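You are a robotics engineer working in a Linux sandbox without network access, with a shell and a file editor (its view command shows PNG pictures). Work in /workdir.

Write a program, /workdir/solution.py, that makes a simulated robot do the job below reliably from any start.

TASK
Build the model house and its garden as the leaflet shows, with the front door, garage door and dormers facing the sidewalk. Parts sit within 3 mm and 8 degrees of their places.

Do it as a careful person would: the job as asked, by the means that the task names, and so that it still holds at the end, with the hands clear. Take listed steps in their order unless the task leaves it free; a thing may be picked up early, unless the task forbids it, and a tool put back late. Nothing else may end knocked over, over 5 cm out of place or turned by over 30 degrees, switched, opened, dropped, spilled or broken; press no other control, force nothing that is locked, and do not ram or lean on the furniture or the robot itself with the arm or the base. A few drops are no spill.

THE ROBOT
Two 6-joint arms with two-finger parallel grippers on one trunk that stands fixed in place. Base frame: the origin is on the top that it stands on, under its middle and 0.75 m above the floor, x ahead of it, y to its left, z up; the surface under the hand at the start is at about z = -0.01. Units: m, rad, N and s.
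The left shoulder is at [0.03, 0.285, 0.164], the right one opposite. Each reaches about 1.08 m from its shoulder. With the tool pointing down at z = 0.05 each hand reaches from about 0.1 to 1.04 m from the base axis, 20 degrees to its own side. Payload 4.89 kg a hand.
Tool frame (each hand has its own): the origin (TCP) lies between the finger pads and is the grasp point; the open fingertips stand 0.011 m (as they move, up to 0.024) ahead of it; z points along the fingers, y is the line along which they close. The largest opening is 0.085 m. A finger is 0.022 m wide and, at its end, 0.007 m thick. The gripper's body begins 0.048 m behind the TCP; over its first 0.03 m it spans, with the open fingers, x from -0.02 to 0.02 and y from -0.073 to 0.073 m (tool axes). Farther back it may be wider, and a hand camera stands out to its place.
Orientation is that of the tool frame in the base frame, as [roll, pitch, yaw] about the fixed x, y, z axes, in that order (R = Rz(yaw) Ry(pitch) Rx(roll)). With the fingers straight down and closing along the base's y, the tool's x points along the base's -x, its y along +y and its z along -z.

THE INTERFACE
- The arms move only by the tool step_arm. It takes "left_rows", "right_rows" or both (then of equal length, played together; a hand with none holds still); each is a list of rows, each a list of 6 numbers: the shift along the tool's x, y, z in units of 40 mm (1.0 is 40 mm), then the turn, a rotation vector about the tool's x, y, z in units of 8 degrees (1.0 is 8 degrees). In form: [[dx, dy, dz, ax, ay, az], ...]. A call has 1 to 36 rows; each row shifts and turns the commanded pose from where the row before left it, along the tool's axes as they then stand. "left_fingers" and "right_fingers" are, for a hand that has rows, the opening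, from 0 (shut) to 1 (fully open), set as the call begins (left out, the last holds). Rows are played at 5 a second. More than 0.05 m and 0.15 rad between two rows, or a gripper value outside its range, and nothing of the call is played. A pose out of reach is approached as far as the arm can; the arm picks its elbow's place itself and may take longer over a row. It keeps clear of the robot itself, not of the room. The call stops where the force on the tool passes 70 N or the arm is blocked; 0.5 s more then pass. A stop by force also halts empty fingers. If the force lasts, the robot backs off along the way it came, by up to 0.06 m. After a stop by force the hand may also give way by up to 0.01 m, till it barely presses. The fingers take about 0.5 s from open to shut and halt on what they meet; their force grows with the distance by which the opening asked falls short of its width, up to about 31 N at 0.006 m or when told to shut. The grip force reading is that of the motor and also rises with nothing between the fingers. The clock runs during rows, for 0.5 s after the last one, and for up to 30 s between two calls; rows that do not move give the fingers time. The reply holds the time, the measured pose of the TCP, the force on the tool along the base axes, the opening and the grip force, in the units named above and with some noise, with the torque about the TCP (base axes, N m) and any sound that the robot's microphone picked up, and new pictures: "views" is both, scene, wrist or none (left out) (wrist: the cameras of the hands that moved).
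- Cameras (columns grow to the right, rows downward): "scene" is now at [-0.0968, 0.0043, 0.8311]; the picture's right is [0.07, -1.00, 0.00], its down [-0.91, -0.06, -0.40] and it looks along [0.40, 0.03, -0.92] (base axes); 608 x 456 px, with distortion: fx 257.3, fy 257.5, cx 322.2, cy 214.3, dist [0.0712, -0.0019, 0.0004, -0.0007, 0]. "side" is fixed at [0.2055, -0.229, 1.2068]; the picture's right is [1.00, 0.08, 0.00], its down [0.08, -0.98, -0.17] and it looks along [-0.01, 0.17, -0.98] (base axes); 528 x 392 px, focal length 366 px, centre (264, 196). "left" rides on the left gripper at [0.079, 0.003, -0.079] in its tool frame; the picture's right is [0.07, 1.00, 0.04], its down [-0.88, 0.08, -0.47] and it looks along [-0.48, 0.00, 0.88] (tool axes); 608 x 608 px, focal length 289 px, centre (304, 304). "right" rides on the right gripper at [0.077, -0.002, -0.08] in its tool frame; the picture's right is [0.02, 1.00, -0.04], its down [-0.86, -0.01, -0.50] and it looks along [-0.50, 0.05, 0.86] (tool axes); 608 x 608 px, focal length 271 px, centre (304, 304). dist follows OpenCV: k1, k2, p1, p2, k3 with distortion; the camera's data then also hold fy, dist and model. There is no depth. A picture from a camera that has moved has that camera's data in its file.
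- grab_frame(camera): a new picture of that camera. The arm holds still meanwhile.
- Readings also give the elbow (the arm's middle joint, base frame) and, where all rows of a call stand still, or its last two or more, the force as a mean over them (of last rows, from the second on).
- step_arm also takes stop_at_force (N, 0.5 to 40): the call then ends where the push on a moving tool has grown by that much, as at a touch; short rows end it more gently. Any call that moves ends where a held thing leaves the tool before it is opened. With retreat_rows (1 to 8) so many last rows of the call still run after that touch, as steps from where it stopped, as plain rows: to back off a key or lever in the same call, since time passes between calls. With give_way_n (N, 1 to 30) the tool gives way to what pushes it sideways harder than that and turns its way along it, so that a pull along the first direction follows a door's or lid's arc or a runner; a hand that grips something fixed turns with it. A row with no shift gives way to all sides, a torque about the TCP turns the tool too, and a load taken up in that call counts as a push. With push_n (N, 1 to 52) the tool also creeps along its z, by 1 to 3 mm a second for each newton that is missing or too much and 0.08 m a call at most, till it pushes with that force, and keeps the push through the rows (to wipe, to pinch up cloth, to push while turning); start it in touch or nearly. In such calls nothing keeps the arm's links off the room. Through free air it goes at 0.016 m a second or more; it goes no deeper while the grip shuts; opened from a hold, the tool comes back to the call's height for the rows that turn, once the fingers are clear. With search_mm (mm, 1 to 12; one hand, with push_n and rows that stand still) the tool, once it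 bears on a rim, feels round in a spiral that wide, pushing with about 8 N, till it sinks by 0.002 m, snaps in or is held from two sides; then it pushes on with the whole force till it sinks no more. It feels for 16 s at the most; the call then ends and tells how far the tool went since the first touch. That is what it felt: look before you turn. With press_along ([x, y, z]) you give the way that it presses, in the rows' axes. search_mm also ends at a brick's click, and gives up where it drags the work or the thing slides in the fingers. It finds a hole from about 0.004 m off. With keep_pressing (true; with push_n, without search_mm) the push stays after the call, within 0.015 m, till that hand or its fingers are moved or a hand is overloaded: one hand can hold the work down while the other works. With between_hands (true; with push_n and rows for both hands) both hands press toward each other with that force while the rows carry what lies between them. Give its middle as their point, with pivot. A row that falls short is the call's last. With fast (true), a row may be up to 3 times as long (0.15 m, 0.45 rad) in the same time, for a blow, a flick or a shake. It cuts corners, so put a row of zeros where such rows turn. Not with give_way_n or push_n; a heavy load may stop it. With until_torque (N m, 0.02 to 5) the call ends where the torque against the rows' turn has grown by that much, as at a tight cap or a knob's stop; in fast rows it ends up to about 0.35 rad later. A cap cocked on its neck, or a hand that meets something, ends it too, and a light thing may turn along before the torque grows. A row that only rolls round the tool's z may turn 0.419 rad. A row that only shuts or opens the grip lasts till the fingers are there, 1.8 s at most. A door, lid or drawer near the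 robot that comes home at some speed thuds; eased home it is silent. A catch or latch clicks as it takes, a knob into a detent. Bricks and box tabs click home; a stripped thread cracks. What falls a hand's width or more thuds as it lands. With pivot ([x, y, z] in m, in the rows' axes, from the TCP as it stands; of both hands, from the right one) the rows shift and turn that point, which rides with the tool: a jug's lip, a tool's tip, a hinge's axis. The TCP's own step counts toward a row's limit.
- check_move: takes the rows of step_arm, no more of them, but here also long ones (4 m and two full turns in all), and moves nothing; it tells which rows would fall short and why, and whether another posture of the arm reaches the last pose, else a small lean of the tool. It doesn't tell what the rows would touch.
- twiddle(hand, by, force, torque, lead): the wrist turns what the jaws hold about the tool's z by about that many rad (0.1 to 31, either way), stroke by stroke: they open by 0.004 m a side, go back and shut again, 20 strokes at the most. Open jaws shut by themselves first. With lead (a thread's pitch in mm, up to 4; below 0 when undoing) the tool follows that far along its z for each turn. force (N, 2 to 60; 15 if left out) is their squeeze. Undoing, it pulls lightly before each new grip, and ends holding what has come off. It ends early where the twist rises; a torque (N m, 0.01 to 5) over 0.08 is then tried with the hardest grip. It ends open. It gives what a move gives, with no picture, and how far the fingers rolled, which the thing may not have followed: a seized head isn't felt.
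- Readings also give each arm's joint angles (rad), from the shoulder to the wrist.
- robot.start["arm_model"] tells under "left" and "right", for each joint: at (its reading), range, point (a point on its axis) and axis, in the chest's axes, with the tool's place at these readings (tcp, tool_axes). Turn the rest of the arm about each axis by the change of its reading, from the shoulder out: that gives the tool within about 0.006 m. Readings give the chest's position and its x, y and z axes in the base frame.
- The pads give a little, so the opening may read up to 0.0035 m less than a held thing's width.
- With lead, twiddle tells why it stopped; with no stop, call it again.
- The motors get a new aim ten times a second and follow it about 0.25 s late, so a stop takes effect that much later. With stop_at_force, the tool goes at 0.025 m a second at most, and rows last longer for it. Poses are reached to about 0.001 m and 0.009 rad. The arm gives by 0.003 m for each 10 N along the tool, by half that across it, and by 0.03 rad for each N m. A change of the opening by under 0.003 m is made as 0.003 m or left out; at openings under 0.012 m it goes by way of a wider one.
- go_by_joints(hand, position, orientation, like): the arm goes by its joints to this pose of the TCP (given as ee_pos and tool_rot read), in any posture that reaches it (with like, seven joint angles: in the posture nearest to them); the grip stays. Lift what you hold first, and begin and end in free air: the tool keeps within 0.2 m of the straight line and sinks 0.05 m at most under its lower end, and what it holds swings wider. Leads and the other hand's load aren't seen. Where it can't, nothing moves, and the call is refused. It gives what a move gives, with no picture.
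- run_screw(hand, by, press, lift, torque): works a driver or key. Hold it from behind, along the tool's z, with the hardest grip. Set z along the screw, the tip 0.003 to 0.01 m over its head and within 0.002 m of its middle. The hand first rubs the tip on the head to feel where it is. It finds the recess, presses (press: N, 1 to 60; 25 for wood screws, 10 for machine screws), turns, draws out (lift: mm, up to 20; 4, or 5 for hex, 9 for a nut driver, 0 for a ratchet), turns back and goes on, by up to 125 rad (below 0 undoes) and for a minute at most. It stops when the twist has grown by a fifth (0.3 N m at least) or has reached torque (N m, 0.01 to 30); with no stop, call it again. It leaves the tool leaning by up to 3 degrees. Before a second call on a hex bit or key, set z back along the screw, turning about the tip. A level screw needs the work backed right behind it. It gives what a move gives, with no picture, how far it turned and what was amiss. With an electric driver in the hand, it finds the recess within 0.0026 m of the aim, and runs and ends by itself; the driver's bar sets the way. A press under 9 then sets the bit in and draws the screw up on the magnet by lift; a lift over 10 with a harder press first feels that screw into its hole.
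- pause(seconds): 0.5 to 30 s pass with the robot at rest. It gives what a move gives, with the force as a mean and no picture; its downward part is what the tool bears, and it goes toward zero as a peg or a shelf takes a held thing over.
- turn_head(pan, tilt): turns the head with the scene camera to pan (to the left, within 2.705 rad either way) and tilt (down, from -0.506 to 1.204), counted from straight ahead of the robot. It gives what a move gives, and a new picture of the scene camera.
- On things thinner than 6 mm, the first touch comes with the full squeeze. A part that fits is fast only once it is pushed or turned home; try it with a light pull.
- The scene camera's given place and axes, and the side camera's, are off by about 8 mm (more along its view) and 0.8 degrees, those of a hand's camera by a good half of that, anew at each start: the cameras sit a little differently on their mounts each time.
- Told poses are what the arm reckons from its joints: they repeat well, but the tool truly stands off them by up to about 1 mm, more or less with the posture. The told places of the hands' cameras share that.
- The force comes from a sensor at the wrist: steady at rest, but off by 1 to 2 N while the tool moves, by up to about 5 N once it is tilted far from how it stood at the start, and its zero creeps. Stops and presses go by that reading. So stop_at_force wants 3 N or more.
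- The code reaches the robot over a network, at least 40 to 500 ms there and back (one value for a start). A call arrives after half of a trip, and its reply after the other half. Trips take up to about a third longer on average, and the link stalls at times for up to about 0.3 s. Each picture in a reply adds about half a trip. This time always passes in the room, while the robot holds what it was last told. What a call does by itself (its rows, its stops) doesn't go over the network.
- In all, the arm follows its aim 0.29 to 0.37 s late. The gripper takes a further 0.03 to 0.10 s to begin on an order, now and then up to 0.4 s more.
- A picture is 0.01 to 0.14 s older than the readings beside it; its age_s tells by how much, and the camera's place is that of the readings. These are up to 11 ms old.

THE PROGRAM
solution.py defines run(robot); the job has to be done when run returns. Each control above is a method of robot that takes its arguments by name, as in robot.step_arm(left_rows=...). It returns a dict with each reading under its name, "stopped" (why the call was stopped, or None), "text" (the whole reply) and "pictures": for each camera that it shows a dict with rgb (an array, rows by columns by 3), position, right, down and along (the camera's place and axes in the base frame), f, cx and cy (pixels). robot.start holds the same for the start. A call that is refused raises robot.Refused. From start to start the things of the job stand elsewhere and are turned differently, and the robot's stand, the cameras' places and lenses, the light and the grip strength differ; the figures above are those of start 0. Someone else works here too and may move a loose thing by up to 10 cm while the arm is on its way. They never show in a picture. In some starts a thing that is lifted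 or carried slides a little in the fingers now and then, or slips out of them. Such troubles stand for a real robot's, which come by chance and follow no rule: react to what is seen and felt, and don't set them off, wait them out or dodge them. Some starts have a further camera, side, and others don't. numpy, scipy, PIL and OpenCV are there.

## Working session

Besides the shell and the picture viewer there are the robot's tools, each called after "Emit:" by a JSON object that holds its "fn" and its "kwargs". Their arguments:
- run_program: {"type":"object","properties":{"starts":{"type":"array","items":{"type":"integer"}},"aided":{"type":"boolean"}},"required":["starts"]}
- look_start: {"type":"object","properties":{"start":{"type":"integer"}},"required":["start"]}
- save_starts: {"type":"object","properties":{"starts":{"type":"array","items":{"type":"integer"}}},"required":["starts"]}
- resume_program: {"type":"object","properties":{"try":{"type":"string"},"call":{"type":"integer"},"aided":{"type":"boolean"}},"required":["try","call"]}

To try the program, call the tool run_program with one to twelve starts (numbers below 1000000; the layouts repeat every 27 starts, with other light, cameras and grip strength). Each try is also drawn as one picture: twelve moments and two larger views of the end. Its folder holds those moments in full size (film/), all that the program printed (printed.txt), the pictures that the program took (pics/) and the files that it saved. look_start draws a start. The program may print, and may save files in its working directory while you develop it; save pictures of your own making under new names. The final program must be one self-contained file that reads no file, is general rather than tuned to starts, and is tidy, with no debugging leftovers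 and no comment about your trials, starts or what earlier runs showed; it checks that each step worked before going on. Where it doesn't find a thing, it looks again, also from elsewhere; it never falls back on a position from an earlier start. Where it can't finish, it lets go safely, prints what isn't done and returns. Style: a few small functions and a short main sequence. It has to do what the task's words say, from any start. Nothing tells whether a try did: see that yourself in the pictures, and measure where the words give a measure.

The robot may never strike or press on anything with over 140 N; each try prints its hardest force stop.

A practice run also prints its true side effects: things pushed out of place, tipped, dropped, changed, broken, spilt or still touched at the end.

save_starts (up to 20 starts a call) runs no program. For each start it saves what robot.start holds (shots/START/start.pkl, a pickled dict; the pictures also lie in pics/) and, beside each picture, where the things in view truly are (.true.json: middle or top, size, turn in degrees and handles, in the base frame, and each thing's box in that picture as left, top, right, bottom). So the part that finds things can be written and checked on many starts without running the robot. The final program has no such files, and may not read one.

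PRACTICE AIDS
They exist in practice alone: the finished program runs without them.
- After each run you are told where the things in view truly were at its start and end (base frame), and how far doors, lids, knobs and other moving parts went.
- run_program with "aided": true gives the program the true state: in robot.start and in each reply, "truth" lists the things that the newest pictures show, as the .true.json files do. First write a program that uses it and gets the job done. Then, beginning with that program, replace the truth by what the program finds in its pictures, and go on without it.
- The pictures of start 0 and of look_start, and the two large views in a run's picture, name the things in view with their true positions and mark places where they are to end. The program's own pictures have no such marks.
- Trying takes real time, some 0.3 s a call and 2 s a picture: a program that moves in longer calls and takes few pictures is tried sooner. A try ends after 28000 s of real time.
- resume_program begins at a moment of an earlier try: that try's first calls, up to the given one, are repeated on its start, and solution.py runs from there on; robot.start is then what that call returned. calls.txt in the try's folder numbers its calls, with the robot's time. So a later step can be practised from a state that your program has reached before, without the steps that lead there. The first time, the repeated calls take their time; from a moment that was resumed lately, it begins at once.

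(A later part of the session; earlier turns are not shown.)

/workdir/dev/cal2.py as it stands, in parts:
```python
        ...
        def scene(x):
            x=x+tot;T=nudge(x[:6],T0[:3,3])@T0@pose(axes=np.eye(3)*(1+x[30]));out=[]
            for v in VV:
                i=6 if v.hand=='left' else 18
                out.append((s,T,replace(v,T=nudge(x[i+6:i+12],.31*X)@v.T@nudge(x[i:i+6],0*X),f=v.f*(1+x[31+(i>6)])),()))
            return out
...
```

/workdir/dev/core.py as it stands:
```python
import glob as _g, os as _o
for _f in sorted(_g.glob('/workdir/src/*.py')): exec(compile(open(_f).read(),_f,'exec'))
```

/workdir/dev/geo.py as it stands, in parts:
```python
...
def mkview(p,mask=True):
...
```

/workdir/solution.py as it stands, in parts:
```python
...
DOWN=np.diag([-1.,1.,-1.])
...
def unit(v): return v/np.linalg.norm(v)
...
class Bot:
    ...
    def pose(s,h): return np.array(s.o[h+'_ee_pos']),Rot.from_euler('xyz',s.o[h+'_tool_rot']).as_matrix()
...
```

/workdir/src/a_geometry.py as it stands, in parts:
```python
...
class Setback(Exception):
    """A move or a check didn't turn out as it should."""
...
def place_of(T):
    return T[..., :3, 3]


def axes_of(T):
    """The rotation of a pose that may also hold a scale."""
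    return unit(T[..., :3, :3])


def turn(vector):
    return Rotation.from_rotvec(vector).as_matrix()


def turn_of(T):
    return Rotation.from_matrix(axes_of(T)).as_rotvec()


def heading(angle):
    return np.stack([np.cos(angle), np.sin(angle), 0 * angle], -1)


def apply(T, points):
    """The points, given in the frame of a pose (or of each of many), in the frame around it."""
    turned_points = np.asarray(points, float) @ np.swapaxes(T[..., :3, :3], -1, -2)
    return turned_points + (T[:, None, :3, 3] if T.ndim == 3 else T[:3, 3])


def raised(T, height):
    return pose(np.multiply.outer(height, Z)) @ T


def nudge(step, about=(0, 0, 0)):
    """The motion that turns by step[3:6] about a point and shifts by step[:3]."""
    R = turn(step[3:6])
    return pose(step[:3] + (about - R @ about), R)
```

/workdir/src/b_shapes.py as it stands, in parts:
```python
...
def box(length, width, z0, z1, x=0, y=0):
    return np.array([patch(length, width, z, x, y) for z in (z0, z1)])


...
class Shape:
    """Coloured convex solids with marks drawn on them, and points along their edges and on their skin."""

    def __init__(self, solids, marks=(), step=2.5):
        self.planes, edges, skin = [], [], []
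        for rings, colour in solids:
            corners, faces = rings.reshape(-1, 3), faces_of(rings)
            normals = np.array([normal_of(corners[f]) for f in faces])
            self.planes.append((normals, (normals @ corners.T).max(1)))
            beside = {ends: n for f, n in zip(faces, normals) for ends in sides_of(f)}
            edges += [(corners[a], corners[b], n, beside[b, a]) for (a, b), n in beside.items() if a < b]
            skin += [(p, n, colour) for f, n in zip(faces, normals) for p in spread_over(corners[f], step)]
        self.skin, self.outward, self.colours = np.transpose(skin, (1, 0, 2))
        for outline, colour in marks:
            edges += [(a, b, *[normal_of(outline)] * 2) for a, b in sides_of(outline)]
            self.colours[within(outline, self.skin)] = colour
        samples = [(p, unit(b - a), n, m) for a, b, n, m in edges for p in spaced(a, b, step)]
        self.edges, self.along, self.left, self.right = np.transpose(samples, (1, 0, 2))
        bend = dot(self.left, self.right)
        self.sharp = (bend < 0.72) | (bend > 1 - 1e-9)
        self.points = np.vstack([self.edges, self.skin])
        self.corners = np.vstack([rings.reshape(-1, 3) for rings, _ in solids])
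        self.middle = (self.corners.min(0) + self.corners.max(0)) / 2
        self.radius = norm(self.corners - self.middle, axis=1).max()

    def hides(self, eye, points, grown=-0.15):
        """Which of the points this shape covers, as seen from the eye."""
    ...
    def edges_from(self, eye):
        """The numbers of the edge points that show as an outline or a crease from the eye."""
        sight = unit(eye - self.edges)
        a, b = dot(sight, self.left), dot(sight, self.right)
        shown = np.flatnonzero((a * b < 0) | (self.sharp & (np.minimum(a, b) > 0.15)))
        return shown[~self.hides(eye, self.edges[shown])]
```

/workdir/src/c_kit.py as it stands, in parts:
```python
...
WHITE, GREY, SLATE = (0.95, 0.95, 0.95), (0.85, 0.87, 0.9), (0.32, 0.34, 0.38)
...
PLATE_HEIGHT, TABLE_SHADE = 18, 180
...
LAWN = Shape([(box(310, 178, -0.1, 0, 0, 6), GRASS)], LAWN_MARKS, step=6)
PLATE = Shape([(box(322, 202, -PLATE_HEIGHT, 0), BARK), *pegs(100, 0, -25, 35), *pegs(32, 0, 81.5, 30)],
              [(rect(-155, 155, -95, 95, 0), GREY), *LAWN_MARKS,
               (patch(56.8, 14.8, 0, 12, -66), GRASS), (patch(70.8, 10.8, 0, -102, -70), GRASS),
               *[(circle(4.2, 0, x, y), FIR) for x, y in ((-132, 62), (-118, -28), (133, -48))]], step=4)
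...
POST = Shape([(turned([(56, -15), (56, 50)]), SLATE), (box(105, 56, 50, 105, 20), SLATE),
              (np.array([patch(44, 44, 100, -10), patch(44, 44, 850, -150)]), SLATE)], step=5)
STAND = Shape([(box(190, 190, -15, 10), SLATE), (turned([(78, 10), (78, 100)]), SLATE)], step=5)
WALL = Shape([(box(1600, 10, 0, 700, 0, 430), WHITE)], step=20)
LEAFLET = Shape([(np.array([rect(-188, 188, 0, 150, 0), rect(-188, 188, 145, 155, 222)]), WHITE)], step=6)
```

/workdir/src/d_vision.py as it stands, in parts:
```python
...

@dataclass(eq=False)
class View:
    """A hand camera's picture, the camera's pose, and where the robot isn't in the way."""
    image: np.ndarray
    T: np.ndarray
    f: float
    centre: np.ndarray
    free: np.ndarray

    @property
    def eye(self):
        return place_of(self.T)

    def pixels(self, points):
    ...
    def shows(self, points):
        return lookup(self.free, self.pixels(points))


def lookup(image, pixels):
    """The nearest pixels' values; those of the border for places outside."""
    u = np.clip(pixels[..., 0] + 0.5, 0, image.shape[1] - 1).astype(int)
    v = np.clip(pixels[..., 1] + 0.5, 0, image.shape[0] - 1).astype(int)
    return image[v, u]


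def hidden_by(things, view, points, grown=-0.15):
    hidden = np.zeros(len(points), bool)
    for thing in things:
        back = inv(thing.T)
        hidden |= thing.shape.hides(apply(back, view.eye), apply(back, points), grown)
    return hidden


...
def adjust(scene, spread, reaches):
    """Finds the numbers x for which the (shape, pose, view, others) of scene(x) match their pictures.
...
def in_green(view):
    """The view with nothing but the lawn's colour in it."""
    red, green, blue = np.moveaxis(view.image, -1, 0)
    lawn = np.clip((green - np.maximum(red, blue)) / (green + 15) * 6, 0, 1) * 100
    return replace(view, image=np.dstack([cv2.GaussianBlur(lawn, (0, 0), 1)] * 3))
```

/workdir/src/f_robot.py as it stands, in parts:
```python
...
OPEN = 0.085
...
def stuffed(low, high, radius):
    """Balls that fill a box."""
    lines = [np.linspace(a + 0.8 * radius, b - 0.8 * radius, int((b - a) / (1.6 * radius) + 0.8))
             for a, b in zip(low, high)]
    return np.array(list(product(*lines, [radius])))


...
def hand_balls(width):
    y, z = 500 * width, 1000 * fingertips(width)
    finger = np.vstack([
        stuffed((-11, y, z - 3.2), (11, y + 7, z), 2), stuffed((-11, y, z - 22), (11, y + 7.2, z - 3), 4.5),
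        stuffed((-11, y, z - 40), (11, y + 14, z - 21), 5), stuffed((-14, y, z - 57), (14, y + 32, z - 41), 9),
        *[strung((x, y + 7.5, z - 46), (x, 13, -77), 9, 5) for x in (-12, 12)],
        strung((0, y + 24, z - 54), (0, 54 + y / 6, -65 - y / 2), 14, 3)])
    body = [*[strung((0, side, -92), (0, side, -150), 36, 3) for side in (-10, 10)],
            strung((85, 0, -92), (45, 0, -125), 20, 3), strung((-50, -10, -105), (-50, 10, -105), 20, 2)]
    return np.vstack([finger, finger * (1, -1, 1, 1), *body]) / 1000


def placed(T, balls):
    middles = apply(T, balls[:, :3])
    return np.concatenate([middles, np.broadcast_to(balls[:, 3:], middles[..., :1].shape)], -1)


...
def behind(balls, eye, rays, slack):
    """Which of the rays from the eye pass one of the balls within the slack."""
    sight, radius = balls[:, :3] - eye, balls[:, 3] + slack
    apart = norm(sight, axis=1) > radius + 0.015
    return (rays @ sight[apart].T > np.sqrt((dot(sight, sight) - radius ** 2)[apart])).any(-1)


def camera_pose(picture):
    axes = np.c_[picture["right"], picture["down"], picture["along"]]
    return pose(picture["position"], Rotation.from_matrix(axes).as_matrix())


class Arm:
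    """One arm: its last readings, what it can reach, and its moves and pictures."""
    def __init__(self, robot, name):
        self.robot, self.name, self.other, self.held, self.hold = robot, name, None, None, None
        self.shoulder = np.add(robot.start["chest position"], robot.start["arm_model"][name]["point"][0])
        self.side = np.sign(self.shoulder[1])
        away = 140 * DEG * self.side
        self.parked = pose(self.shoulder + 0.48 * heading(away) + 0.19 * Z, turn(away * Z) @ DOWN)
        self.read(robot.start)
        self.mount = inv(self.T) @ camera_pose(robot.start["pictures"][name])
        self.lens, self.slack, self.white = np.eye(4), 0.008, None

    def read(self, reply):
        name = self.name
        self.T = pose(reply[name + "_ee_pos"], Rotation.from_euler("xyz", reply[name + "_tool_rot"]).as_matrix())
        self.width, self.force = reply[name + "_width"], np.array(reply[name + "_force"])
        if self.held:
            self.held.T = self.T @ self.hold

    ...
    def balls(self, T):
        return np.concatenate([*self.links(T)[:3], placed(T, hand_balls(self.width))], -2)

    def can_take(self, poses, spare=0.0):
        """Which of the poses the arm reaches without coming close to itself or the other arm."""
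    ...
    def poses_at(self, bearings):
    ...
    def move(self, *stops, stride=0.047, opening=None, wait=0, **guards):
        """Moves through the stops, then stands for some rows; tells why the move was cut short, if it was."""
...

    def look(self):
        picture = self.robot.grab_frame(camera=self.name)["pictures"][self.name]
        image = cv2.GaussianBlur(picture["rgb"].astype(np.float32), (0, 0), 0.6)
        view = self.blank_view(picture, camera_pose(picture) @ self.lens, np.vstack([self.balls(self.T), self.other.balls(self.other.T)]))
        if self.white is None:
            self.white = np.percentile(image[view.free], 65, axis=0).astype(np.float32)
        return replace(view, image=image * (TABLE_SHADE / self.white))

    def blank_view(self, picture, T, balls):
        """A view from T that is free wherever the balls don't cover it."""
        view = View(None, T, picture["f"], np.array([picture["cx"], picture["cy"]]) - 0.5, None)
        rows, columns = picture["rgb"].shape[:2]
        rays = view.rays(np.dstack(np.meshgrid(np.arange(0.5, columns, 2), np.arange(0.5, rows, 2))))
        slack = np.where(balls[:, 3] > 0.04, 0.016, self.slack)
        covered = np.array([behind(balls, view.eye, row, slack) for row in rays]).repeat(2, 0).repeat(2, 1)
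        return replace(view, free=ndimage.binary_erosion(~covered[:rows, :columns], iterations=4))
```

View /workdir/view/a.png

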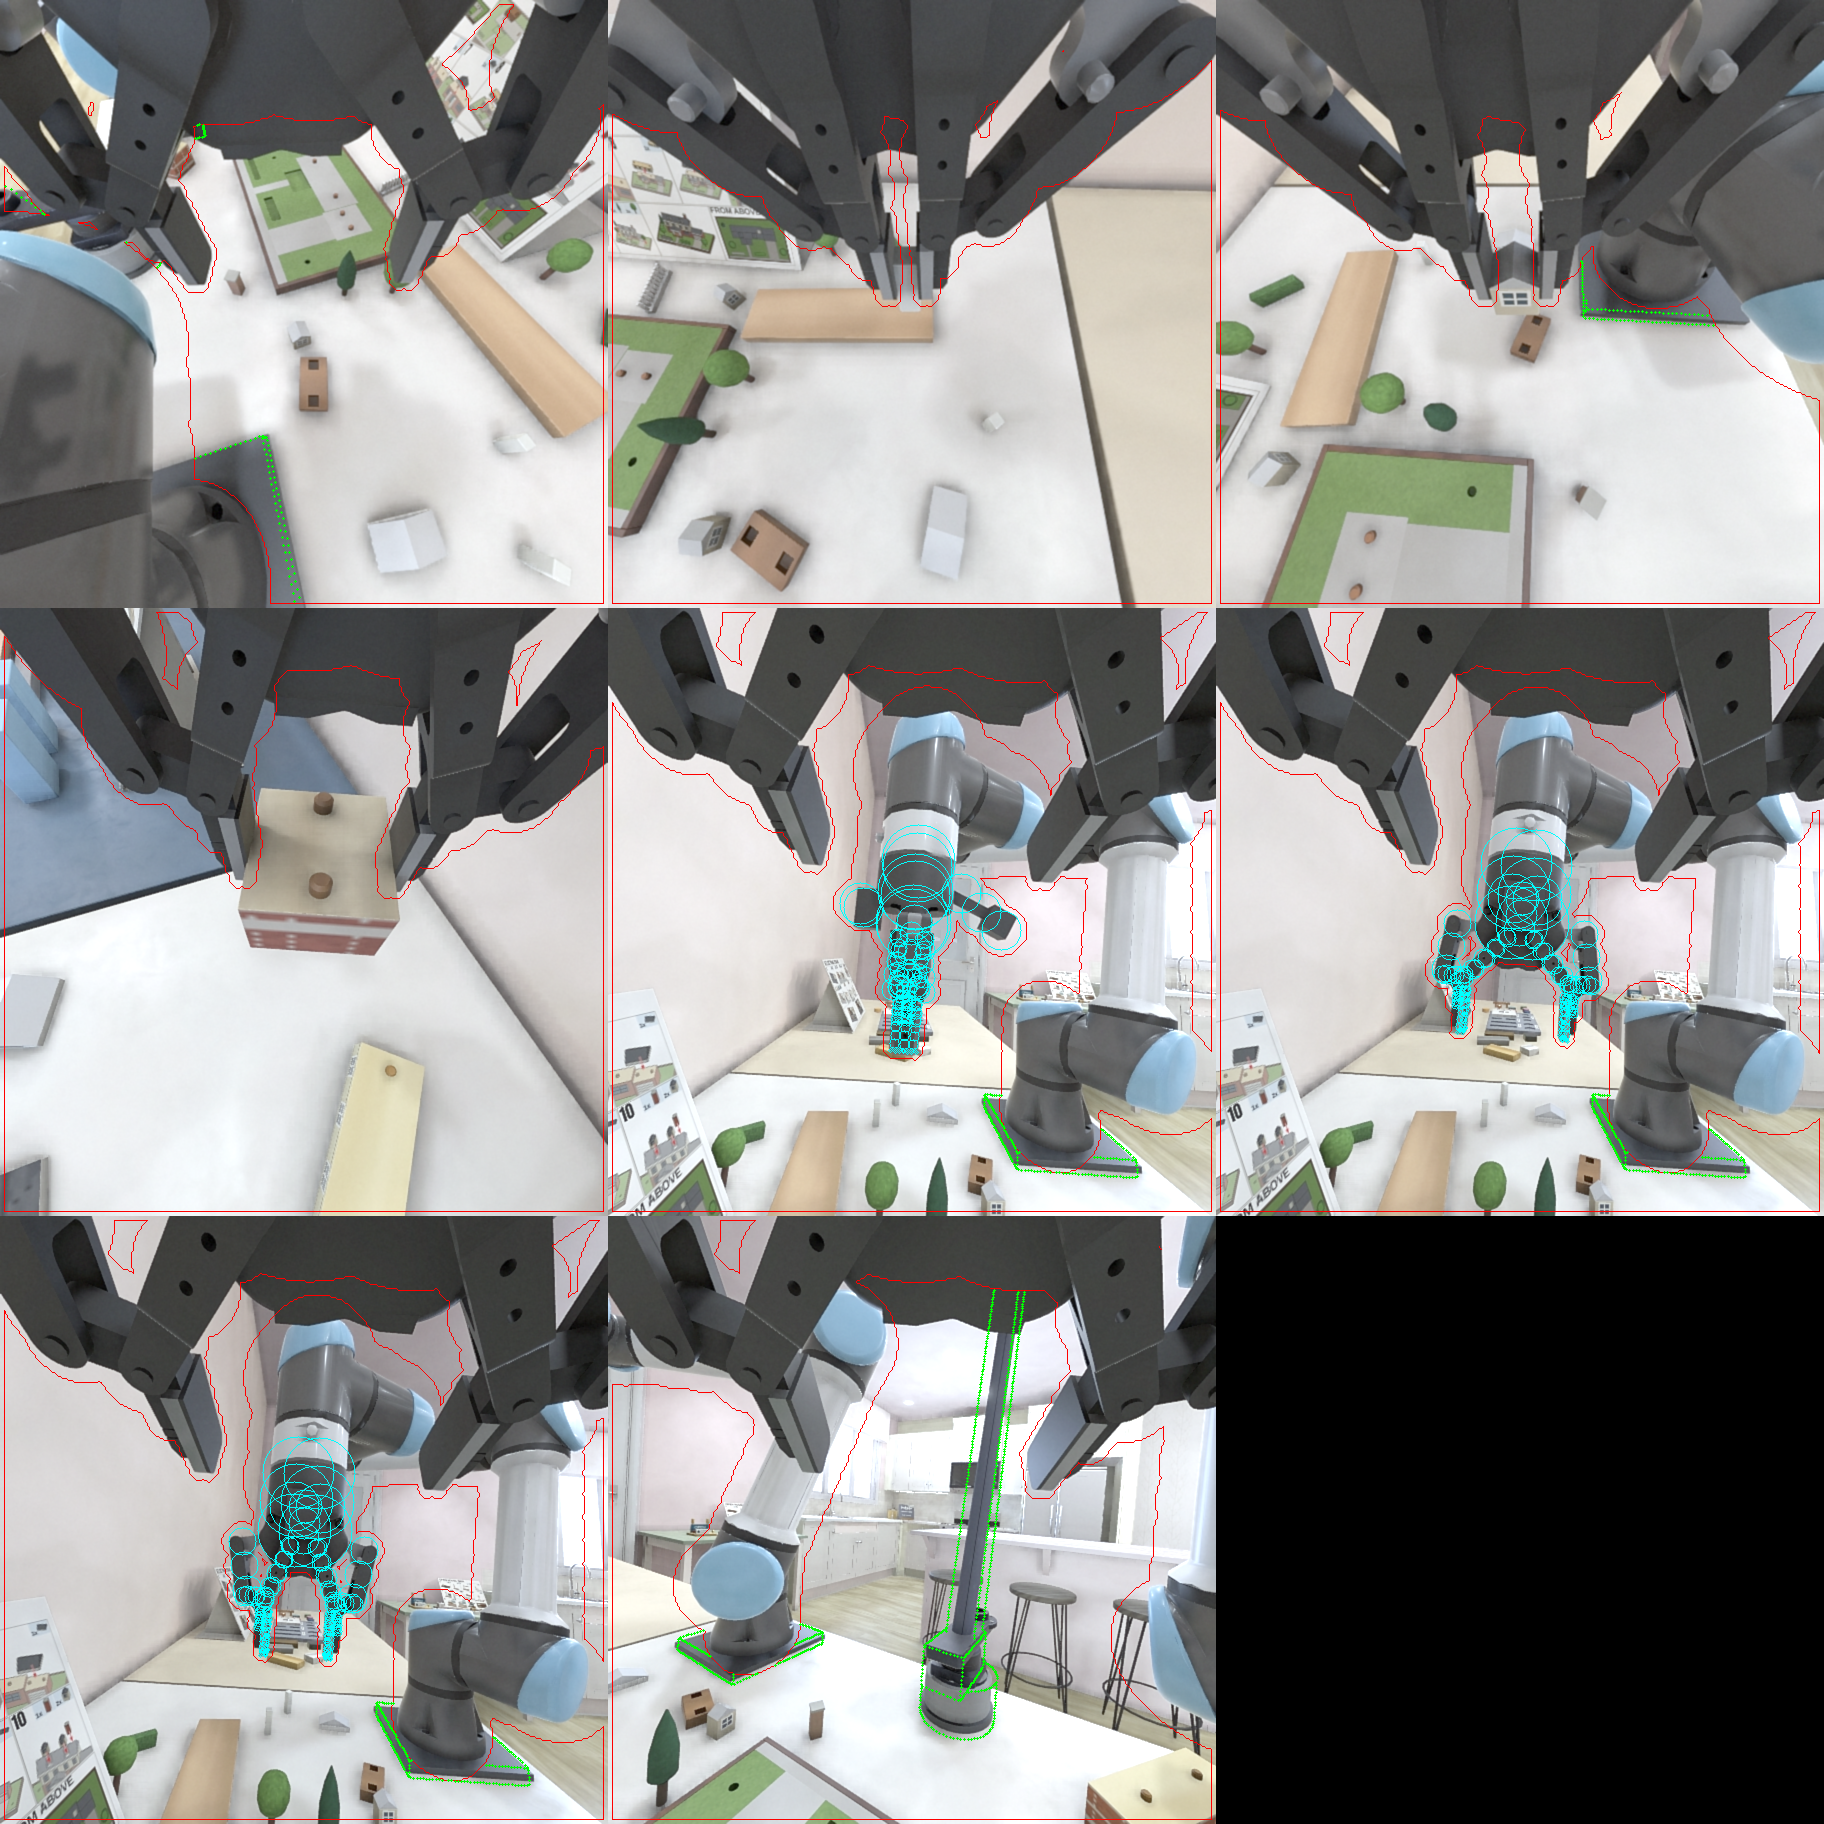

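```bash
cd /workdir && python3 - <<'E'
s=open('/workdir/src/f_robot.py').read()
s=s.replace('''        stuffed((-11, y, z - 3.2), (11, y + 7, z), 2), stuffed((-11, y, z - 22), (11, y + 7.2, z - 3), 4.5),
        stuffed((-11, y, z - 40), (11, y + 14, z - 21), 5), stuffed((-14, y, z - 57), (14, y + 32, z - 41), 9),''','''        stuffed((-11, y, z - 3.2), (11, y + 7, z), 2), stuffed((-11, y + 1, z - 22), (11, y + 8, z - 3), 4.5),
        stuffed((-11, y + 1, z - 40), (11, y + 14, z - 21), 5),
        stuffed((-14, y + 1, z - 57), (14, y + 33, z - 41), 9),''')
s=s.replace('''for side in (-10, 10)],
''','''for side in (-10, 10)],
            stuffed((-31, -18, -84), (31, 18, -65), 8),
''')
s=s.replace('iterations=4))','iterations=2))')
s=s.replace('''        self.mount = inv(self.T) @ camera_pose(robot.start["pictures"][name])''','''        self.camera = robot.start["pictures"][name]
        self.mount = inv(self.T) @ camera_pose(self.camera)''')
s=s[:s.index('    def look(self)')]+'''    def blank_view(self, T, balls):
        """A view without a picture, free wherever the balls don't cover it."""
        view = View(None, T, self.camera["f"], np.array([self.camera["cx"], self.camera["cy"]]) - 0.5, None)
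        rows, columns = self.camera["rgb"].shape[:2]
        rays = view.rays(np.dstack(np.meshgrid(np.arange(0.5, columns, 2), np.arange(0.5, rows, 2))))
        slack = np.where(balls[:, 3] > 0.04, 0.016, self.slack)
        covered = np.array([behind(balls, view.eye, row, slack) for row in rays]).repeat(2, 0).repeat(2, 1)
        return replace(view, free=ndimage.binary_erosion(~covered[:rows, :columns], iterations=2))

    def look(self):
        """A new view, tinted so that the table, which fills most of the first one, is grey."""
        picture = self.robot.grab_frame(camera=self.name)["pictures"][self.name]
        image = cv2.GaussianBlur(picture["rgb"].astype(np.float32), (0, 0), 0.6)
        robot = np.vstack([self.balls(self.T), self.other.balls(self.other.T)])
        view = self.blank_view(camera_pose(picture) @ self.lens, robot)
        if self.white is None:
            self.white = np.percentile(image[view.free], 65, axis=0).astype(np.float32)
        return replace(view, image=image * (TABLE_SHADE / self.white))
'''
open('/workdir/src/f_robot.py','w').write(s)
s=open('/workdir/src/c_kit.py').read()
s=s.replace('box(190, 190, -15, 10)','box(200, 200, -15, 4)').replace('(78, 10)','(78, 4)')
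open('/workdir/src/c_kit.py','w').write(s)
s=open('/workdir/src/d_vision.py').read()
s=s.replace('''@dataclass(eq=False)
class View:''','''@dataclass(eq=False)
class Thing:
    """A shape in the room; its pose holds the scale from the shape's mm to metres."""
    shape: Shape
    T: np.ndarray

    @property
    def middle(self):
        return apply(self.T, self.shape.middle)


@dataclass(eq=False)
class View:''')
open('/workdir/src/d_vision.py','w').write(s)
E
cat > src/e_finding.py <<'E'


# ------------------------------------------------------- finding things in views

BARS = heading(np.arange(6) * 30 * DEG)


def some(items, count):
    return items[np.unique(np.linspace(0, len(items) - 1, min(count, len(items))).astype(int))]


def colour_match(seen, paint):
    """How well colours agree (0 to 1), whatever the light and shade."""
    ratio = np.log((seen / TABLE_SHADE + 0.1) / (np.asarray(paint, np.float32) + 0.1))
    light = ratio @ np.full(3, 1 / 3, np.float32)
    tint = dot(ratio, ratio) - 3 * light ** 2
    return 1 / (1 + (light / 0.35) ** 2 + tint / 0.12 ** 2)


def plan_view(view, origin, cell, size, sight):
    """The view laid flat on a level grid: colours, edges along the BARS and upright edges, and a weight."""
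    x, y = np.meshgrid(*(origin[i] - view.eye[i] + np.arange(2 * size[i], dtype=np.float32) * cell / 2
                         for i in (0, 1)), indexing="ij")
    offsets = np.dstack([x, y, 0 * x + origin[2] - view.eye[2]])
    pixels = view.pixels(view.eye + offsets).astype(np.float32)
    flat = cv2.remap(view.image, pixels, None, cv2.INTER_LINEAR, borderMode=cv2.BORDER_REPLICATE)
    dx, dy = (cv2.Sobel(flat, -1, *order, scale=0.25) for order in ((0, 1), (1, 0)))
    xx, xy, yy = dot(dx, dx), dot(dx, dy), dot(dy, dy)
    edges = []
    for a, b in (*BARS[:, :2], np.moveaxis(unit(offsets[..., :2]), -1, 0)):
        across = np.maximum(2 * (b * b * xx - 2 * a * b * xy + a * a * yy) - xx - yy, 0)
        edges.append(cv2.dilate(cv2.blur(across / (xx + yy + 20 ** 2), (3, 3)), None))
    weight = lookup(view.free, pixels) / (1 + (norm(offsets, axis=2) / sight) ** 6)
    return (np.dstack([flat, *edges, 1 + 0 * x]) * weight[..., None])[::2, ::2].astype(np.float32)


class Layers:
    """Views laid over one another on level planes above the table; what lies in a plane is sharp there."""

    def __init__(self, views, region, cell, sight=0.35):
        self.origin, self.cell = region.min(0), cell
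        self.size = (np.ptp(region, axis=0)[:2] / cell).astype(int) + 1
        self.layers = np.zeros((int(0.04 / cell), *self.size, 11), np.float32)
        for view in views:
            flat, eye = plan_view(view, self.origin, cell, self.size, sight), (view.eye - self.origin) / cell
            for level, layer in enumerate(self.layers):
                grow = eye[2] / (eye[2] - 2 * level)
                warp = np.c_[np.eye(2) * grow, eye[1::-1] * (1 - grow)]
                layer += cv2.warpAffine(flat, warp, self.size[::-1], flags=cv2.WARP_INVERSE_MAP)
        self.layers /= self.layers[..., 10:] + 0.02
        self.maps = {}

    def sign_of(self, level, sign):
        """Where a level shows an edge of a given direction (its number) or a colour."""
        if (level, sign) not in self.maps:
            layer = self.layers[min(level, len(self.layers) - 1)]
            found = colour_match(layer[..., :3], sign) if isinstance(sign, tuple) else layer[..., 3 + sign]
            self.maps[level, sign] = np.pad(found, 60)
        return self.maps[level, sign]

    def agreement(self, shape, T, edges, skin):
        along = shape.along[edges] @ axes_of(T).T
        signs = [*abs(along @ np.vstack([BARS, Z]).T).argmax(1), *map(tuple, shape.colours[skin])]
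        cells = np.rint(apply(T, np.vstack([shape.edges[edges], shape.skin[skin]])) / self.cell / (1, 1, 2))
        return sum(self.sign_of(level, sign)[60 + i:, 60 + j:][:self.size[0], :self.size[1]]
                   for (i, j, level), sign in zip(cells.astype(int), signs)) / len(signs)

    def guesses(self, shape, rest, count):
        """The likeliest poses of a shape that rests on the table in a given way."""
        above = apply(inv(rest), Z)
        edges = some(np.union1d(shape.edges_from(above), np.flatnonzero(dot(shape.left, shape.right) < 0.5)), 60)
        skin = some(np.flatnonzero(~shape.hides(above, shape.skin) & (shape.outward @ unit(above) > 0.4)), 30)
        steps = int(min(12 + 4 * shape.radius / self.cell / 1000, 120) / shape.ways) + 1
        poses = [nudge(np.r_[0 * Z, angle * Z]) @ rest for angle in np.arange(steps) * 360 * DEG / shape.ways / steps]
        scores = np.array([self.agreement(shape, T, edges, skin) for T in poses])
        best = scores.max(0)
        peaks = np.argwhere((best == ndimage.maximum_filter(best, 9)) & (best > 0.6 * best.max()))
        self.maps.clear()
        return [pose(self.origin + self.cell * np.array([i, j, 0])) @ poses[scores[:, i, j].argmax()]
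                for i, j in sorted(peaks, key=lambda peak: -best[tuple(peak)])[:count]]
E
sed -i 's/def __init__(self, solids, marks=(), step=2.5):/def __init__(self, solids, marks=(), step=2.5, ways=1):/; s/self.planes, edges, skin = \[\], \[\], \[\]/self.ways, self.planes, edges, skin = ways, [], [], []/' src/b_shapes.py
cat > src/g_scene.py <<'E'


# ------------------------------------------------- getting about above the table

CLEAR = 0.015


class Scene:
    """The arms and all that is known to stand around them."""

    def __init__(self, robot):
        self.arms = left, right = Arm(robot, "left"), Arm(robot, "right")
        left.other, right.other = right, left
        self.table, self.scale, self.unknown = -0.005, 0.001, 0.25
        self.fixed = [Thing(shape, pose(place * (X + Y), np.eye(3) / 1000))
                      for shape, place in ((POST, 0), (STAND, left.shoulder), (STAND, right.shoulder))]
        self.built, self.loose, self.views = [], [], []

    def things(self, *but):
        return [thing for thing in self.fixed + self.built + self.loose if thing not in but]


class Obstacles:
    """Tells how much room an arm and its load have among the things."""

    def __init__(self, scene, *but):
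        self.floor = scene.table + scene.unknown
        self.points = KDTree(np.vstack([apply(thing.T, thing.shape.points) for thing in scene.things(*but)]),
                             balanced_tree=False)

    def gap(self, balls, enough=0.03):
        gaps = np.minimum(balls[..., 2] - self.floor - balls[..., 3], enough).min(1)
        for radius in np.unique(balls[:1, :, 3]):
            middles = balls[:, balls[0, :, 3] == radius, :3]
            gaps = np.minimum(gaps, self.points.query(middles, distance_upper_bound=radius + enough)[0].min(1) - radius)
        return gaps

    def allow(self, arm, poses, least, width, load=(), spare=0.0):
        """Which of the poses the arm can take while hand and load keep the least gap."""
        fine = arm.can_take(poses, spare)
        links = np.concatenate(arm.links(poses[fine])[:3], 1)[:, 11:]
        fine[fine] = self.gap(links) > 0.018 + spare
        fine[fine] = self.gap(placed(poses[fine], np.vstack([hand_balls(width), *load])), least + 1e-4) > least
        return fine


def load_balls(shape, hold):
    return [np.pad(apply(hold, np.vstack([some(shape.corners, 40), some(shape.points, 120)])), ((0, 0), (0, 1)))]


def load_of(arm):
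    return load_balls(arm.held.shape, arm.hold) if arm.held else []


def detours(arm, start, goal):
    """Lists of stops between two poses: none, then ever higher ones, then ones chosen by chance."""
    ends = arm.bearings(np.array([start, goal]))
    yield []
    for height, distance in product(np.arange(ends[:, 2].max(), 0.25, 0.025), (None, 0.4)):
        stops = np.linspace(*ends, 4)
        stops[:, 2] = height
        stops[1:3, 1] = distance
        yield list(arm.poses_at(stops if distance else stops[::3]))
    chance = np.random.default_rng(0)
    for spread in np.linspace(0.3, 2, 400):
        stops = np.linspace(*ends, 7)[[1, 5]] + chance.normal(size=(2, 7)) * spread * (0.2, 0.08, 0.08, 0.2, 0.2, 0, 1)
        yield list(arm.poses_at(stops + spread * np.array([0, 0.03, 0.08, 0, 0, 0, 0])))


def travel(scene, arm, goal, opening=None):
    """Goes to the goal through free air, once the other arm is out of the way."""
    if norm(place_of(arm.other.T - arm.other.parked)) > 0.02 and goal is not arm.parked:
        travel(scene, arm.other, arm.other.parked)
    obstacles, load, width = Obstacles(scene, arm.held), load_of(arm), max(arm.width, opening or 0)
    for stops in detours(arm, arm.T, goal):
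        if obstacles.allow(arm, arm.way([*stops, goal], 0.06)[2:-2], 0, width, load).all():
            way = arm.way([*stops, goal], 0.008)
            midway = np.all([norm(way - end, axis=(1, 2)) > 0.02 for end in (arm.T, goal)], 0)
            if obstacles.allow(arm, way[midway], 0.7 * CLEAR, width, load).all():
                return reach(arm, *stops, goal, opening=opening)
    raise Setback("no free way was found")


def reach(arm, *stops, wait=2, **options):
    """Moves as told and makes sure that the hand got there."""
    stopped = arm.move(*stops, wait=wait, **options)
    if stopped or norm(place_of(arm.T - stops[-1])) > 0.012:
        raise Setback(stopped or "the arm fell short")


# ------------------------------------------------------------- looking around


def aimed(arm, target, roll, tilt, distance):
    """The tool's pose for a picture of the target; roll and tilt, in degrees, say from which side."""
    x, y, _ = target - arm.shoulder
    axes = turn((np.arctan2(y, x) + arm.side * roll * DEG) * Z) @ turn(-tilt * DEG * Y) @ DOWN
    return pose(target - axes @ (place_of(arm.mount) + distance * turn(-12 * DEG * Y) @ Z), axes)


def in_sight(scene, view, spots, sight):
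    seen = view.shows(spots) & (norm(spots - view.eye, axis=1) < sight)
    seen[seen] = ~hidden_by(scene.fixed + scene.built, view, spots[seen])
    return seen


def lookouts(scene, arm, spots, distance):
    """Free poses of the arm, each with its camera's place and the spots that it would show."""
    poses = np.array([aimed(arm, spot, roll, tilt, distance) for spot in some(spots, 12 + len(spots) // 16)
                      for roll in range(-135, 181, 45) for tilt in (-10, 20, 40)])
    blank = arm.blank_view(arm.mount @ arm.lens, hand_balls(OPEN))
    for T in poses[Obstacles(scene).allow(arm, poses, 1.5 * CLEAR, OPEN, spare=0.01)]:
        view = replace(blank, T=T @ blank.T)
        covered = behind(np.vstack(arm.links(T)[:2]), view.eye, unit(spots - view.eye), 0.025)
        yield arm, T, view.eye, in_sight(scene, view, spots, 1.35 * distance) & ~covered


def look_at(scene, spots, distance, times, views=()):
    """Takes pictures till each spot has been seen so many times, from different sides."""
    options = [option for arm in scene.arms for option in lookouts(scene, arm, spots, distance)]
    views, wanted = list(views), np.full(len(spots), float(times))
    for count in range(60 if options else 0):
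        if count == len(views):
            worth = np.array([seen @ np.maximum(wanted, 0) for *_, seen in options])
            if worth.max() <= 0.008 * len(spots):
                break
            cost = [0.3 + norm(place_of(T - arm.T)) + 0.15 * norm(axes_of(T) - axes_of(arm.T)) for arm, T, *_ in options]
            arm, T, *_ = options.pop(np.argmax(worth / np.square(cost) * (worth > 0.008 * len(spots))))
            travel(scene, arm, T, OPEN)
            views.append(arm.look())
        wanted -= in_sight(scene, views[count], spots, 1.35 * distance)
        options = [option for option in options if norm(option[2] - views[count].eye) > 0.3 * distance]
        if not options:
            break
    return views


def grid(xs, ys, z=0.0):
    return np.array(list(product(xs, ys, [z])))


def find_plate(scene, arm):
    """A first idea of where the base plate lies, from high above the table."""
    for x, y in product((0.28, 0.38), (0, 0.2, -0.15)):
        travel(scene, arm, aimed(arm, np.array([x, y, 0]), 50, 5, 0.38), OPEN)
        view = arm.look()
        layers = Layers([view], grid((0, 0.7), (-0.5, 0.5), scene.table), 0.006, sight=0.6)
        for T in layers.guesses(PLATE, pose(PLATE_HEIGHT * scene.scale * Z, np.eye(3) * scene.scale), 1):
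            return Thing(PLATE, T)
    raise Setback("the base plate wasn't found")


def calibrate(scene, arm, plate):
    """Measures the plate, the kit's size and how the arm's camera sits, in views from all sides."""
    poses = np.array([aimed(arm, apply(plate.T, x * X), *side) for x, *side in (
        (0, 160, 0, 0.26), (70, 90, 20, 0.25), (0, 45, 25, 0.33), (-90, 20, -5, 0.24), (90, 0, -5, 0.24),
        (-50, -60, 20, 0.25), (0, -120, 15, 0.28))])
    views = []
    for T in poses[Obstacles(scene).allow(arm, poses, CLEAR, OPEN, spare=0.005)]:
        travel(scene, arm, T, OPEN)
        views.append(arm.look())
    spread = np.array([0.01, 0.01, 0.01, 0, 0, 0.05, 0.05, *[0.005] * 3, *[0.01] * 3, 0.001, 0.001])
    for shape, pictures, reaches in ((LAWN, [in_green(view) for view in views], (24, 20, 16, 12, 8, 6, 4, 3)),
                                     (PLATE, views, (3, 2, 1.5))):
        def moved(x):
            return nudge(x[:6], plate.middle) @ plate.T @ pose(axes=np.eye(3) * (1 + x[6]))

        def sights(x):
            T = nudge(np.r_[0 * Z, x[13:], 0], plate.middle) @ moved(x)
            return [(shape, T, replace(view, T=view.T @ arm.lens @ nudge(x[7:13])), ()) for view in pictures]

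        found = adjust(sights, spread, reaches)
        plate.T, arm.lens, arm.slack = moved(found), arm.lens @ nudge(found[7:13]), 0
    return [replace(view, T=view.T @ arm.lens) for view in views]


def take_in_room(scene):
    """Finds the plate, and from it the table's height, the leaflet and the wall."""
    for arm in scene.arms:
        bearings = arm.bearings(arm.T)
        bearings[1:3] = 0.44, 0.19
        reach(arm, raised(arm.T, 0.03), *arm.poses_at(bearings[None]), wait=0)
    plate, leaflet, wall = find_plate(scene, scene.arms[0]), Thing(LEAFLET, None), Thing(WALL, None)
    scene.built, scene.fixed, scene.unknown = [plate], scene.fixed + [leaflet, wall], 0.1
    for arm in (None, *scene.arms):
        scene.views += calibrate(scene, arm, plate) if arm else []
        scene.scale, scene.table = norm(plate.T[:3, 0]), apply(plate.T, -PLATE_HEIGHT * Z)[2]
        wall.T = pose(apply(plate.T, -PLATE_HEIGHT * Z), axes_of(plate.T) / 1000)
        leaflet.T = pose(apply(wall.T, 200 * Y), plate.T[:3, :3])
    scene.top = apply(wall.T, grid(range(-560, 561, 40), range(-320, 401, 40), 15))
E
cat > dev/build.py <<'E'
"""build.py [dev files...]: solution.py = src/*.py + dev tails"""
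import glob,sys
open('/workdir/solution.py','w').write(''.join(open(f).read() for f in sorted(glob.glob('/workdir/src/*.py'))+['/workdir/dev/'+a for a in sys.argv[1:]]))
E
cat > dev/t_log.py <<'E'

# ---- dev logging
import pickle, time, traceback
np.set_printoptions(precision=4,suppress=True,linewidth=220)
def say(*a): print('[%.0f]'%time.process_time(),*a,file=open('log.txt','a'))
class Recorder:
    def __init__(s,robot):
        s.robot=robot;s.start=robot.start;s.Refused=robot.Refused;s.n=0;s.f=open('calls.pkl','wb');s.keep('start',{},robot.start)
    def keep(s,name,kw,o):
        o=dict(o);o['pictures']={k:dict(p,rgb=cv2.imencode('.png',p['rgb'])[1]) for k,p in o.get('pictures',{}).items() if k in('left','right')}
        pickle.dump((name,kw,o),s.f);s.f.flush()
    def __getattr__(s,name):
        def call(**kw):
            o=getattr(s.robot,name)(**kw);s.n+=1;s.keep(name,kw,o);s.last=o
            if name=='step_arm':
                h='left' if 'left_rows' in kw else 'right'
                say('  #%d'%s.n,h,len(kw[h+'_rows']),'t',o['time'],o[h+'_ee_pos'],'F',o[h+'_force'],'w',o[h+'_width'],o['stopped'] or '',{k:v for k,v in o.items() if k not in s.start and 'allow a turn' not in k and 'mean' not in k} or '')
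            else: say('  #%d'%s.n,name,kw)
            return o
        return call
E
cat > dev/t_survey.py <<'E'
def run(robot):
    robot=Recorder(robot);scene=Scene(robot)
    take_in_room(scene)
    say('scale',scene.scale,'table',scene.table,[np.r_[place_of(a.lens),turn_of(a.lens)] for a in scene.arms])
    n=len(scene.views)
    scene.views=look_at(scene,scene.top,.28,3,scene.views)
    print(n,len(scene.views),round(scene.scale*1000,4),round(scene.table,4),round(time.process_time()))
    pickle.dump(dict(views=[(cv2.imencode('.png',np.clip(v.image*32,0,65535).astype('u2')>>4<<4)[1],v.T,v.f,v.centre,np.packbits(v.free)) for v in scene.views],
        T=[t.T for t in scene.things()],scale=scene.scale,table=scene.table,top=scene.top,lens=[a.lens for a in scene.arms],white=[a.white for a in scene.arms]),open('survey.pkl','wb'))
E
cat > dev/fake.py <<'E'
from geo import *
import time
class Fake:
    Refused=Exception
    def __init__(s,n):
        s.start=pickle.load(open(f'../shots/{n}/start.pkl','rb'));s.o=dict(s.start);s.t=0;s.calls=0
    def T(s,h): return pose(s.o[h+'_ee_pos'],Rotation.from_euler('xyz',s.o[h+'_tool_rot']).as_matrix())
    def step_arm(s,**kw):
        h='left' if 'left_rows' in kw else 'right';T=s.T(h);s.calls+=1
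        for r in np.array(kw[h+'_rows']):
            assert norm(r[:3])*.04<=.05 and norm(r[3:])*8*DEG<=.15,r
            T=T@pose(r[:3]*.04,turn(r[3:]*8*DEG));s.t+=.2
        s.t+=.7;s.o[h+'_ee_pos']=T[:3,3];s.o[h+'_tool_rot']=Rotation.from_matrix(T[:3,:3]).as_euler('xyz')
        if h+'_fingers' in kw: s.o[h+'_width']=kw[h+'_fingers']*.085
        return s.o
    def grab_frame(s,camera):
        p=dict(s.start['pictures'][camera]);T0=pose(s.start[camera+'_ee_pos'],Rotation.from_euler('xyz',s.start[camera+'_tool_rot']).as_matrix())
        C=s.T(camera)@inv(T0)@camera_pose(p);p.update(position=C[:3,3],right=C[:3,0],down=C[:3,1],along=C[:3,2]);return {'pictures':{camera:p}}
E
cd dev && cat > q.py <<'E'
from fake import *
import core
for run in('004_start0','006_start16'):
  for p in [p for p in pickle.load(open(f'../runs/{run}/log.pkl','rb')) if p['tag'][:5]=='plate'][:2]:
    v=mkview(p);v.image*=180/np.percentile(v.image[v.free],65,axis=0);t=time.time()
    L=Layers([v],grid((0,.7),(-.5,.5),-.005),.006,sight=.6)
    print([(place_of(T),turn_of(T)[2]/DEG) for T in L.guesses(PLATE,pose(.018*Z,np.eye(3)*.001),1)],time.time()-t)
core.adjust=lambda s,sp,r:0*sp
for yaw,y in((-90,0),(-78,.06),(-102,-.1)):
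    Layers.guesses=lambda *a:[pose((.32,y,.012),turn(yaw*DEG*Z)*.00105)]
    r=Fake(0);s=Scene(r);t=time.time();take_in_room(s);print(len(s.views),r.t,r.calls,time.time()-t)
    s.views=look_at(s,s.top,.28,3,s.views);print(len(s.views),r.t,r.calls,time.time()-t)
print(np.round([v.eye for v in s.views],2).tolist())
print(sum(in_sight(s,v,s.top,.38).astype(int) for v in s.views).reshape(29,19).T[::-1].clip(0,9))
E
python3 q.py
```

```text
[(array([0.306, 0.016, 0.013]), np.float64(-86.28099173553721))] 0.13579320907592773
[(array([0.312, 0.016, 0.013]), np.float64(-89.25619834710747))] 0.12084317207336426
[(array([ 0.342, -0.074,  0.013]), np.float64(-95.20661157024792))] 0.11446380615234375
[(array([ 0.348, -0.026,  0.013]), np.float64(-95.20661157024792))] 0.11620330810546875Traceback (most recent call last):
  File "/workdir/dev/q.py", line 11, in <module>
    r=Fake(0);s=Scene(r);t=time.time();take_in_room(s);print(len(s.views),r.t,r.calls,time.time()-t)
                                       ~~~~~~~~~~~~^^^
  File "/workdir/src/g_scene.py", line 183, in take_in_room
    plate, leaflet, wall = find_plate(scene, scene.arms[0]), Thing(LEAFLET, None), Thing(WALL, None)
                           ~~~~~~~~~~^^^^^^^^^^^^^^^^^^^^^^
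  File "/workdir/src/g_scene.py", line 145, in find_plate
    travel(scene, arm, aimed(arm, np.array([x, y, 0]), 50, 5, 0.38), OPEN)
    ~~~~~~^^^^^^^^^^^^^^^^^^^^^^^^^^^^^^^^^^^^^^^^^^^^^^^^^^^^^^^^^^^^^^^^
  File "/workdir/src/g_scene.py", line 73, in travel
    travel(scene, arm.other, arm.other.parked)
    ~~~~~~^^^^^^^^^^^^^^^^^^^^^^^^^^^^^^^^^^^^
  File "/workdir/src/g_scene.py", line 81, in travel
    raise Setback("no free way was found")
core.Setback: no free way was found
```

```bash
cd /workdir && python3 - <<'E'
s=open('/workdir/src/g_scene.py').read()
s=s.replace("np.minimum(balls[..., 2] - self.floor - balls[..., 3], enough).min(1)","np.where(balls[..., 3] < 0.05, balls[..., 2] - balls[..., 3] - self.floor, enough).min(1)")
s=s.replace("arm.links(poses[fine])[:3], 1)[:, 11:]","arm.links(poses[fine])[:3], 1)[:, 10:]")
open('/workdir/src/g_scene.py','w').write(s)
E
cd dev; python3 q.py
```

```text
[(array([0.306, 0.016, 0.013]), np.float64(-86.28099173553721))] 0.11783885955810547
[(array([0.312, 0.016, 0.013]), np.float64(-89.25619834710747))] 0.10937714576721191
[(array([ 0.342, -0.074,  0.013]), np.float64(-95.20661157024792))] 0.10793352127075195
[(array([ 0.348, -0.026,  0.013]), np.float64(-95.20661157024792))] 0.11199116706848145
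14 73.50000000000043 21 1.3542912006378174
47 306.6999999999919 71 9.343534469604492
14 74.50000000000044 21 1.422816514968872
47 229.49999999999596 61 6.861799240112305
14 73.70000000000044 21 1.3659558296203613
44 234.49999999999568 61 7.343304872512817
[[0.33, -0.15, 0.27], [0.18, -0.22, 0.22], [0.13, -0.04, 0.28], [0.32, 0.01, 0.25], [0.29, -0.17, 0.25], [0.4, 0.07, 0.22], [0.45, -0.11, 0.26], [0.34, -0.05, 0.27], [0.21, -0.08, 0.22], [0.12, -0.12, 0.28], [0.32, -0.02, 0.25], [0.28, -0.21, 0.25], [0.38, -0.17, 0.22], [0.45, -0.12, 0.26], [0.58, 0.13, 0.29], [0.68, 0.19, 0.29], [0.45, 0.29, 0.29], [0.4, 0.22, 0.29], [0.26, 0.37, 0.29], [0.32, 0.44, 0.29], [0.31, 0.28, 0.25], [0.32, 0.22, 0.18], [0.53, -0.51, 0.29], [0.43, -0.58, 0.29], [0.38, -0.65, 0.29], [0.28, -0.67, 0.25], [0.33, -0.57, 0.25], [0.32, -0.28, 0.18], [-0.02, -0.19, 0.29], [0.04, -0.12, 0.29], [-0.09, -0.54, 0.29], [-0.01, -0.66, 0.25], [0.03, -0.72, 0.18], [0.73, 0.26, 0.29], [0.79, 0.33, 0.29], [0.58, -0.44, 0.29], [0.43, -0.43, 0.25], [0.4, -0.62, 0.18], [0.17, -0.56, 0.29], [-0.17, -0.24, 0.25], [0.04, 0.16, 0.29], [0.51, 0.06, 0.29], [0.3, 0.58, 0.25], [0.66, 0.2, 0.18]]
[[2 3 3 3 3 3 4 4 4 3 2 1 0 0 0 0 0 1 2 3 3 3 4 4 4 4 4 3 2]
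 [3 3 3 3 3 3 5 6 5 5 0 0 0 0 0 0 0 0 0 3 4 4 4 6 6 5 4 4 2]
 [3 3 3 3 4 5 5 6 5 5 0 0 0 0 0 0 0 0 0 3 4 4 4 6 6 6 6 6 3]
 [3 4 4 4 4 4 5 6 5 5 0 0 0 0 0 0 0 0 0 4 4 4 5 5 5 6 6 5 4]
 [3 4 4 4 5 6 6 5 6 5 0 0 0 0 0 0 0 0 0 4 4 5 5 5 5 5 4 3 3]
 [3 4 4 5 5 5 5 7 9 8 5 4 7 9 8 7 5 6 5 5 5 5 5 5 4 4 5 4 3]
 [3 4 5 6 6 6 5 8 8 8 7 9 9 9 9 9 7 7 5 5 6 6 4 5 5 5 4 4 4]
 [3 5 6 5 6 6 6 7 8 8 9 9 9 9 9 9 9 7 6 6 5 7 6 6 6 5 4 3 3]
 [2 3 5 6 8 7 6 7 8 9 0 0 0 0 0 0 0 0 0 6 7 7 5 5 6 6 6 5 4]
 [3 4 4 5 7 6 7 6 8 9 0 0 0 0 0 0 0 0 0 8 6 4 6 7 6 5 5 5 4]
 [4 4 5 5 6 5 6 6 8 9 0 0 0 0 0 0 0 0 0 8 7 4 5 6 6 6 6 5 4]
 [4 5 5 5 5 5 5 6 8 8 0 0 0 0 0 0 0 0 0 9 4 4 4 4 6 6 6 4 3]
 [5 5 5 5 5 4 5 5 6 9 0 0 0 0 0 0 0 0 0 7 6 5 4 4 4 4 5 4 3]
 [4 6 6 6 6 5 7 7 6 8 9 9 9 9 9 9 9 9 7 6 5 6 3 0 0 5 4 3 3]
 [4 5 6 5 7 7 7 7 5 6 7 8 9 9 9 9 9 9 7 6 5 4 0 0 0 1 5 5 4]
 [4 4 4 6 7 5 6 6 5 6 7 7 7 8 7 5 9 8 5 5 5 3 0 0 0 0 5 4 4]
 [4 4 5 5 6 5 6 5 4 3 5 5 4 5 5 6 6 5 4 4 4 4 0 0 0 3 3 3 3]
 [4 4 5 4 5 5 4 4 4 3 4 2 2 0 3 3 4 4 4 4 4 5 4 5 4 3 3 3 3]
 [4 0 0 0 0 4 4 4 3 3 3 2 0 0 0 3 3 3 3 3 3 4 4 4 4 3 3 3 3]]
```

```bash
cd /workdir && python3 - <<'E'
s=open('/workdir/src/c_kit.py').read()
s=s.replace("WALL = Shape([(box(1600, 10, 0, 700, 0, 430), WHITE)], step=20)","WALL = Shape([(box(1600, 10, 0, 700, 0, 415), WHITE), *[(box(10, 480, 0, 280, x, 190), WHITE) for x in (-700, 700)]],\n             step=20)")
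open('/workdir/src/c_kit.py','w').write(s)
E
cd dev; python3 q.py | sed -n 5,11p; python3 build.py t_log.py t_survey.py
```

```text
14 77.10000000000048 21 1.4456312656402588
47 318.8999999999914 73 10.114804029464722
14 77.90000000000049 21 1.5083863735198975
49 252.7999999999948 64 7.572081804275513
14 77.3000000000005 21 1.4917197227478027
44 253.09999999999474 63 10.17141318321228
[[0.33, -0.15, 0.27], [0.18, -0.22, 0.22], [0.13, -0.04, 0.28], [0.32, 0.01, 0.25], [0.29, -0.17, 0.25], [0.4, 0.07, 0.22], [0.45, -0.11, 0.26], [0.34, -0.05, 0.27], [0.21, -0.08, 0.22], [0.12, -0.12, 0.28], [0.32, -0.02, 0.25], [0.28, -0.21, 0.25], [0.38, -0.17, 0.22], [0.45, -0.12, 0.26], [0.58, 0.13, 0.29], [0.68, 0.19, 0.29], [0.45, 0.29, 0.29], [0.4, 0.22, 0.29], [0.26, 0.37, 0.29], [0.32, 0.44, 0.29], [0.31, 0.28, 0.25], [0.32, 0.22, 0.18], [0.53, -0.51, 0.29], [0.43, -0.58, 0.29], [0.38, -0.65, 0.29], [0.28, -0.67, 0.25], [0.33, -0.57, 0.25], [0.32, -0.28, 0.18], [-0.02, -0.19, 0.29], [0.04, -0.12, 0.29], [-0.09, -0.54, 0.29], [-0.01, -0.66, 0.25], [0.03, -0.72, 0.18], [0.73, 0.26, 0.29], [0.79, 0.34, 0.29], [0.58, -0.44, 0.29], [0.43, -0.43, 0.25], [0.4, -0.62, 0.18], [0.17, -0.56, 0.29], [-0.17, -0.24, 0.25], [0.04, 0.16, 0.29], [0.51, 0.06, 0.29], [0.3, 0.58, 0.25], [0.66, 0.2, 0.18]]
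```

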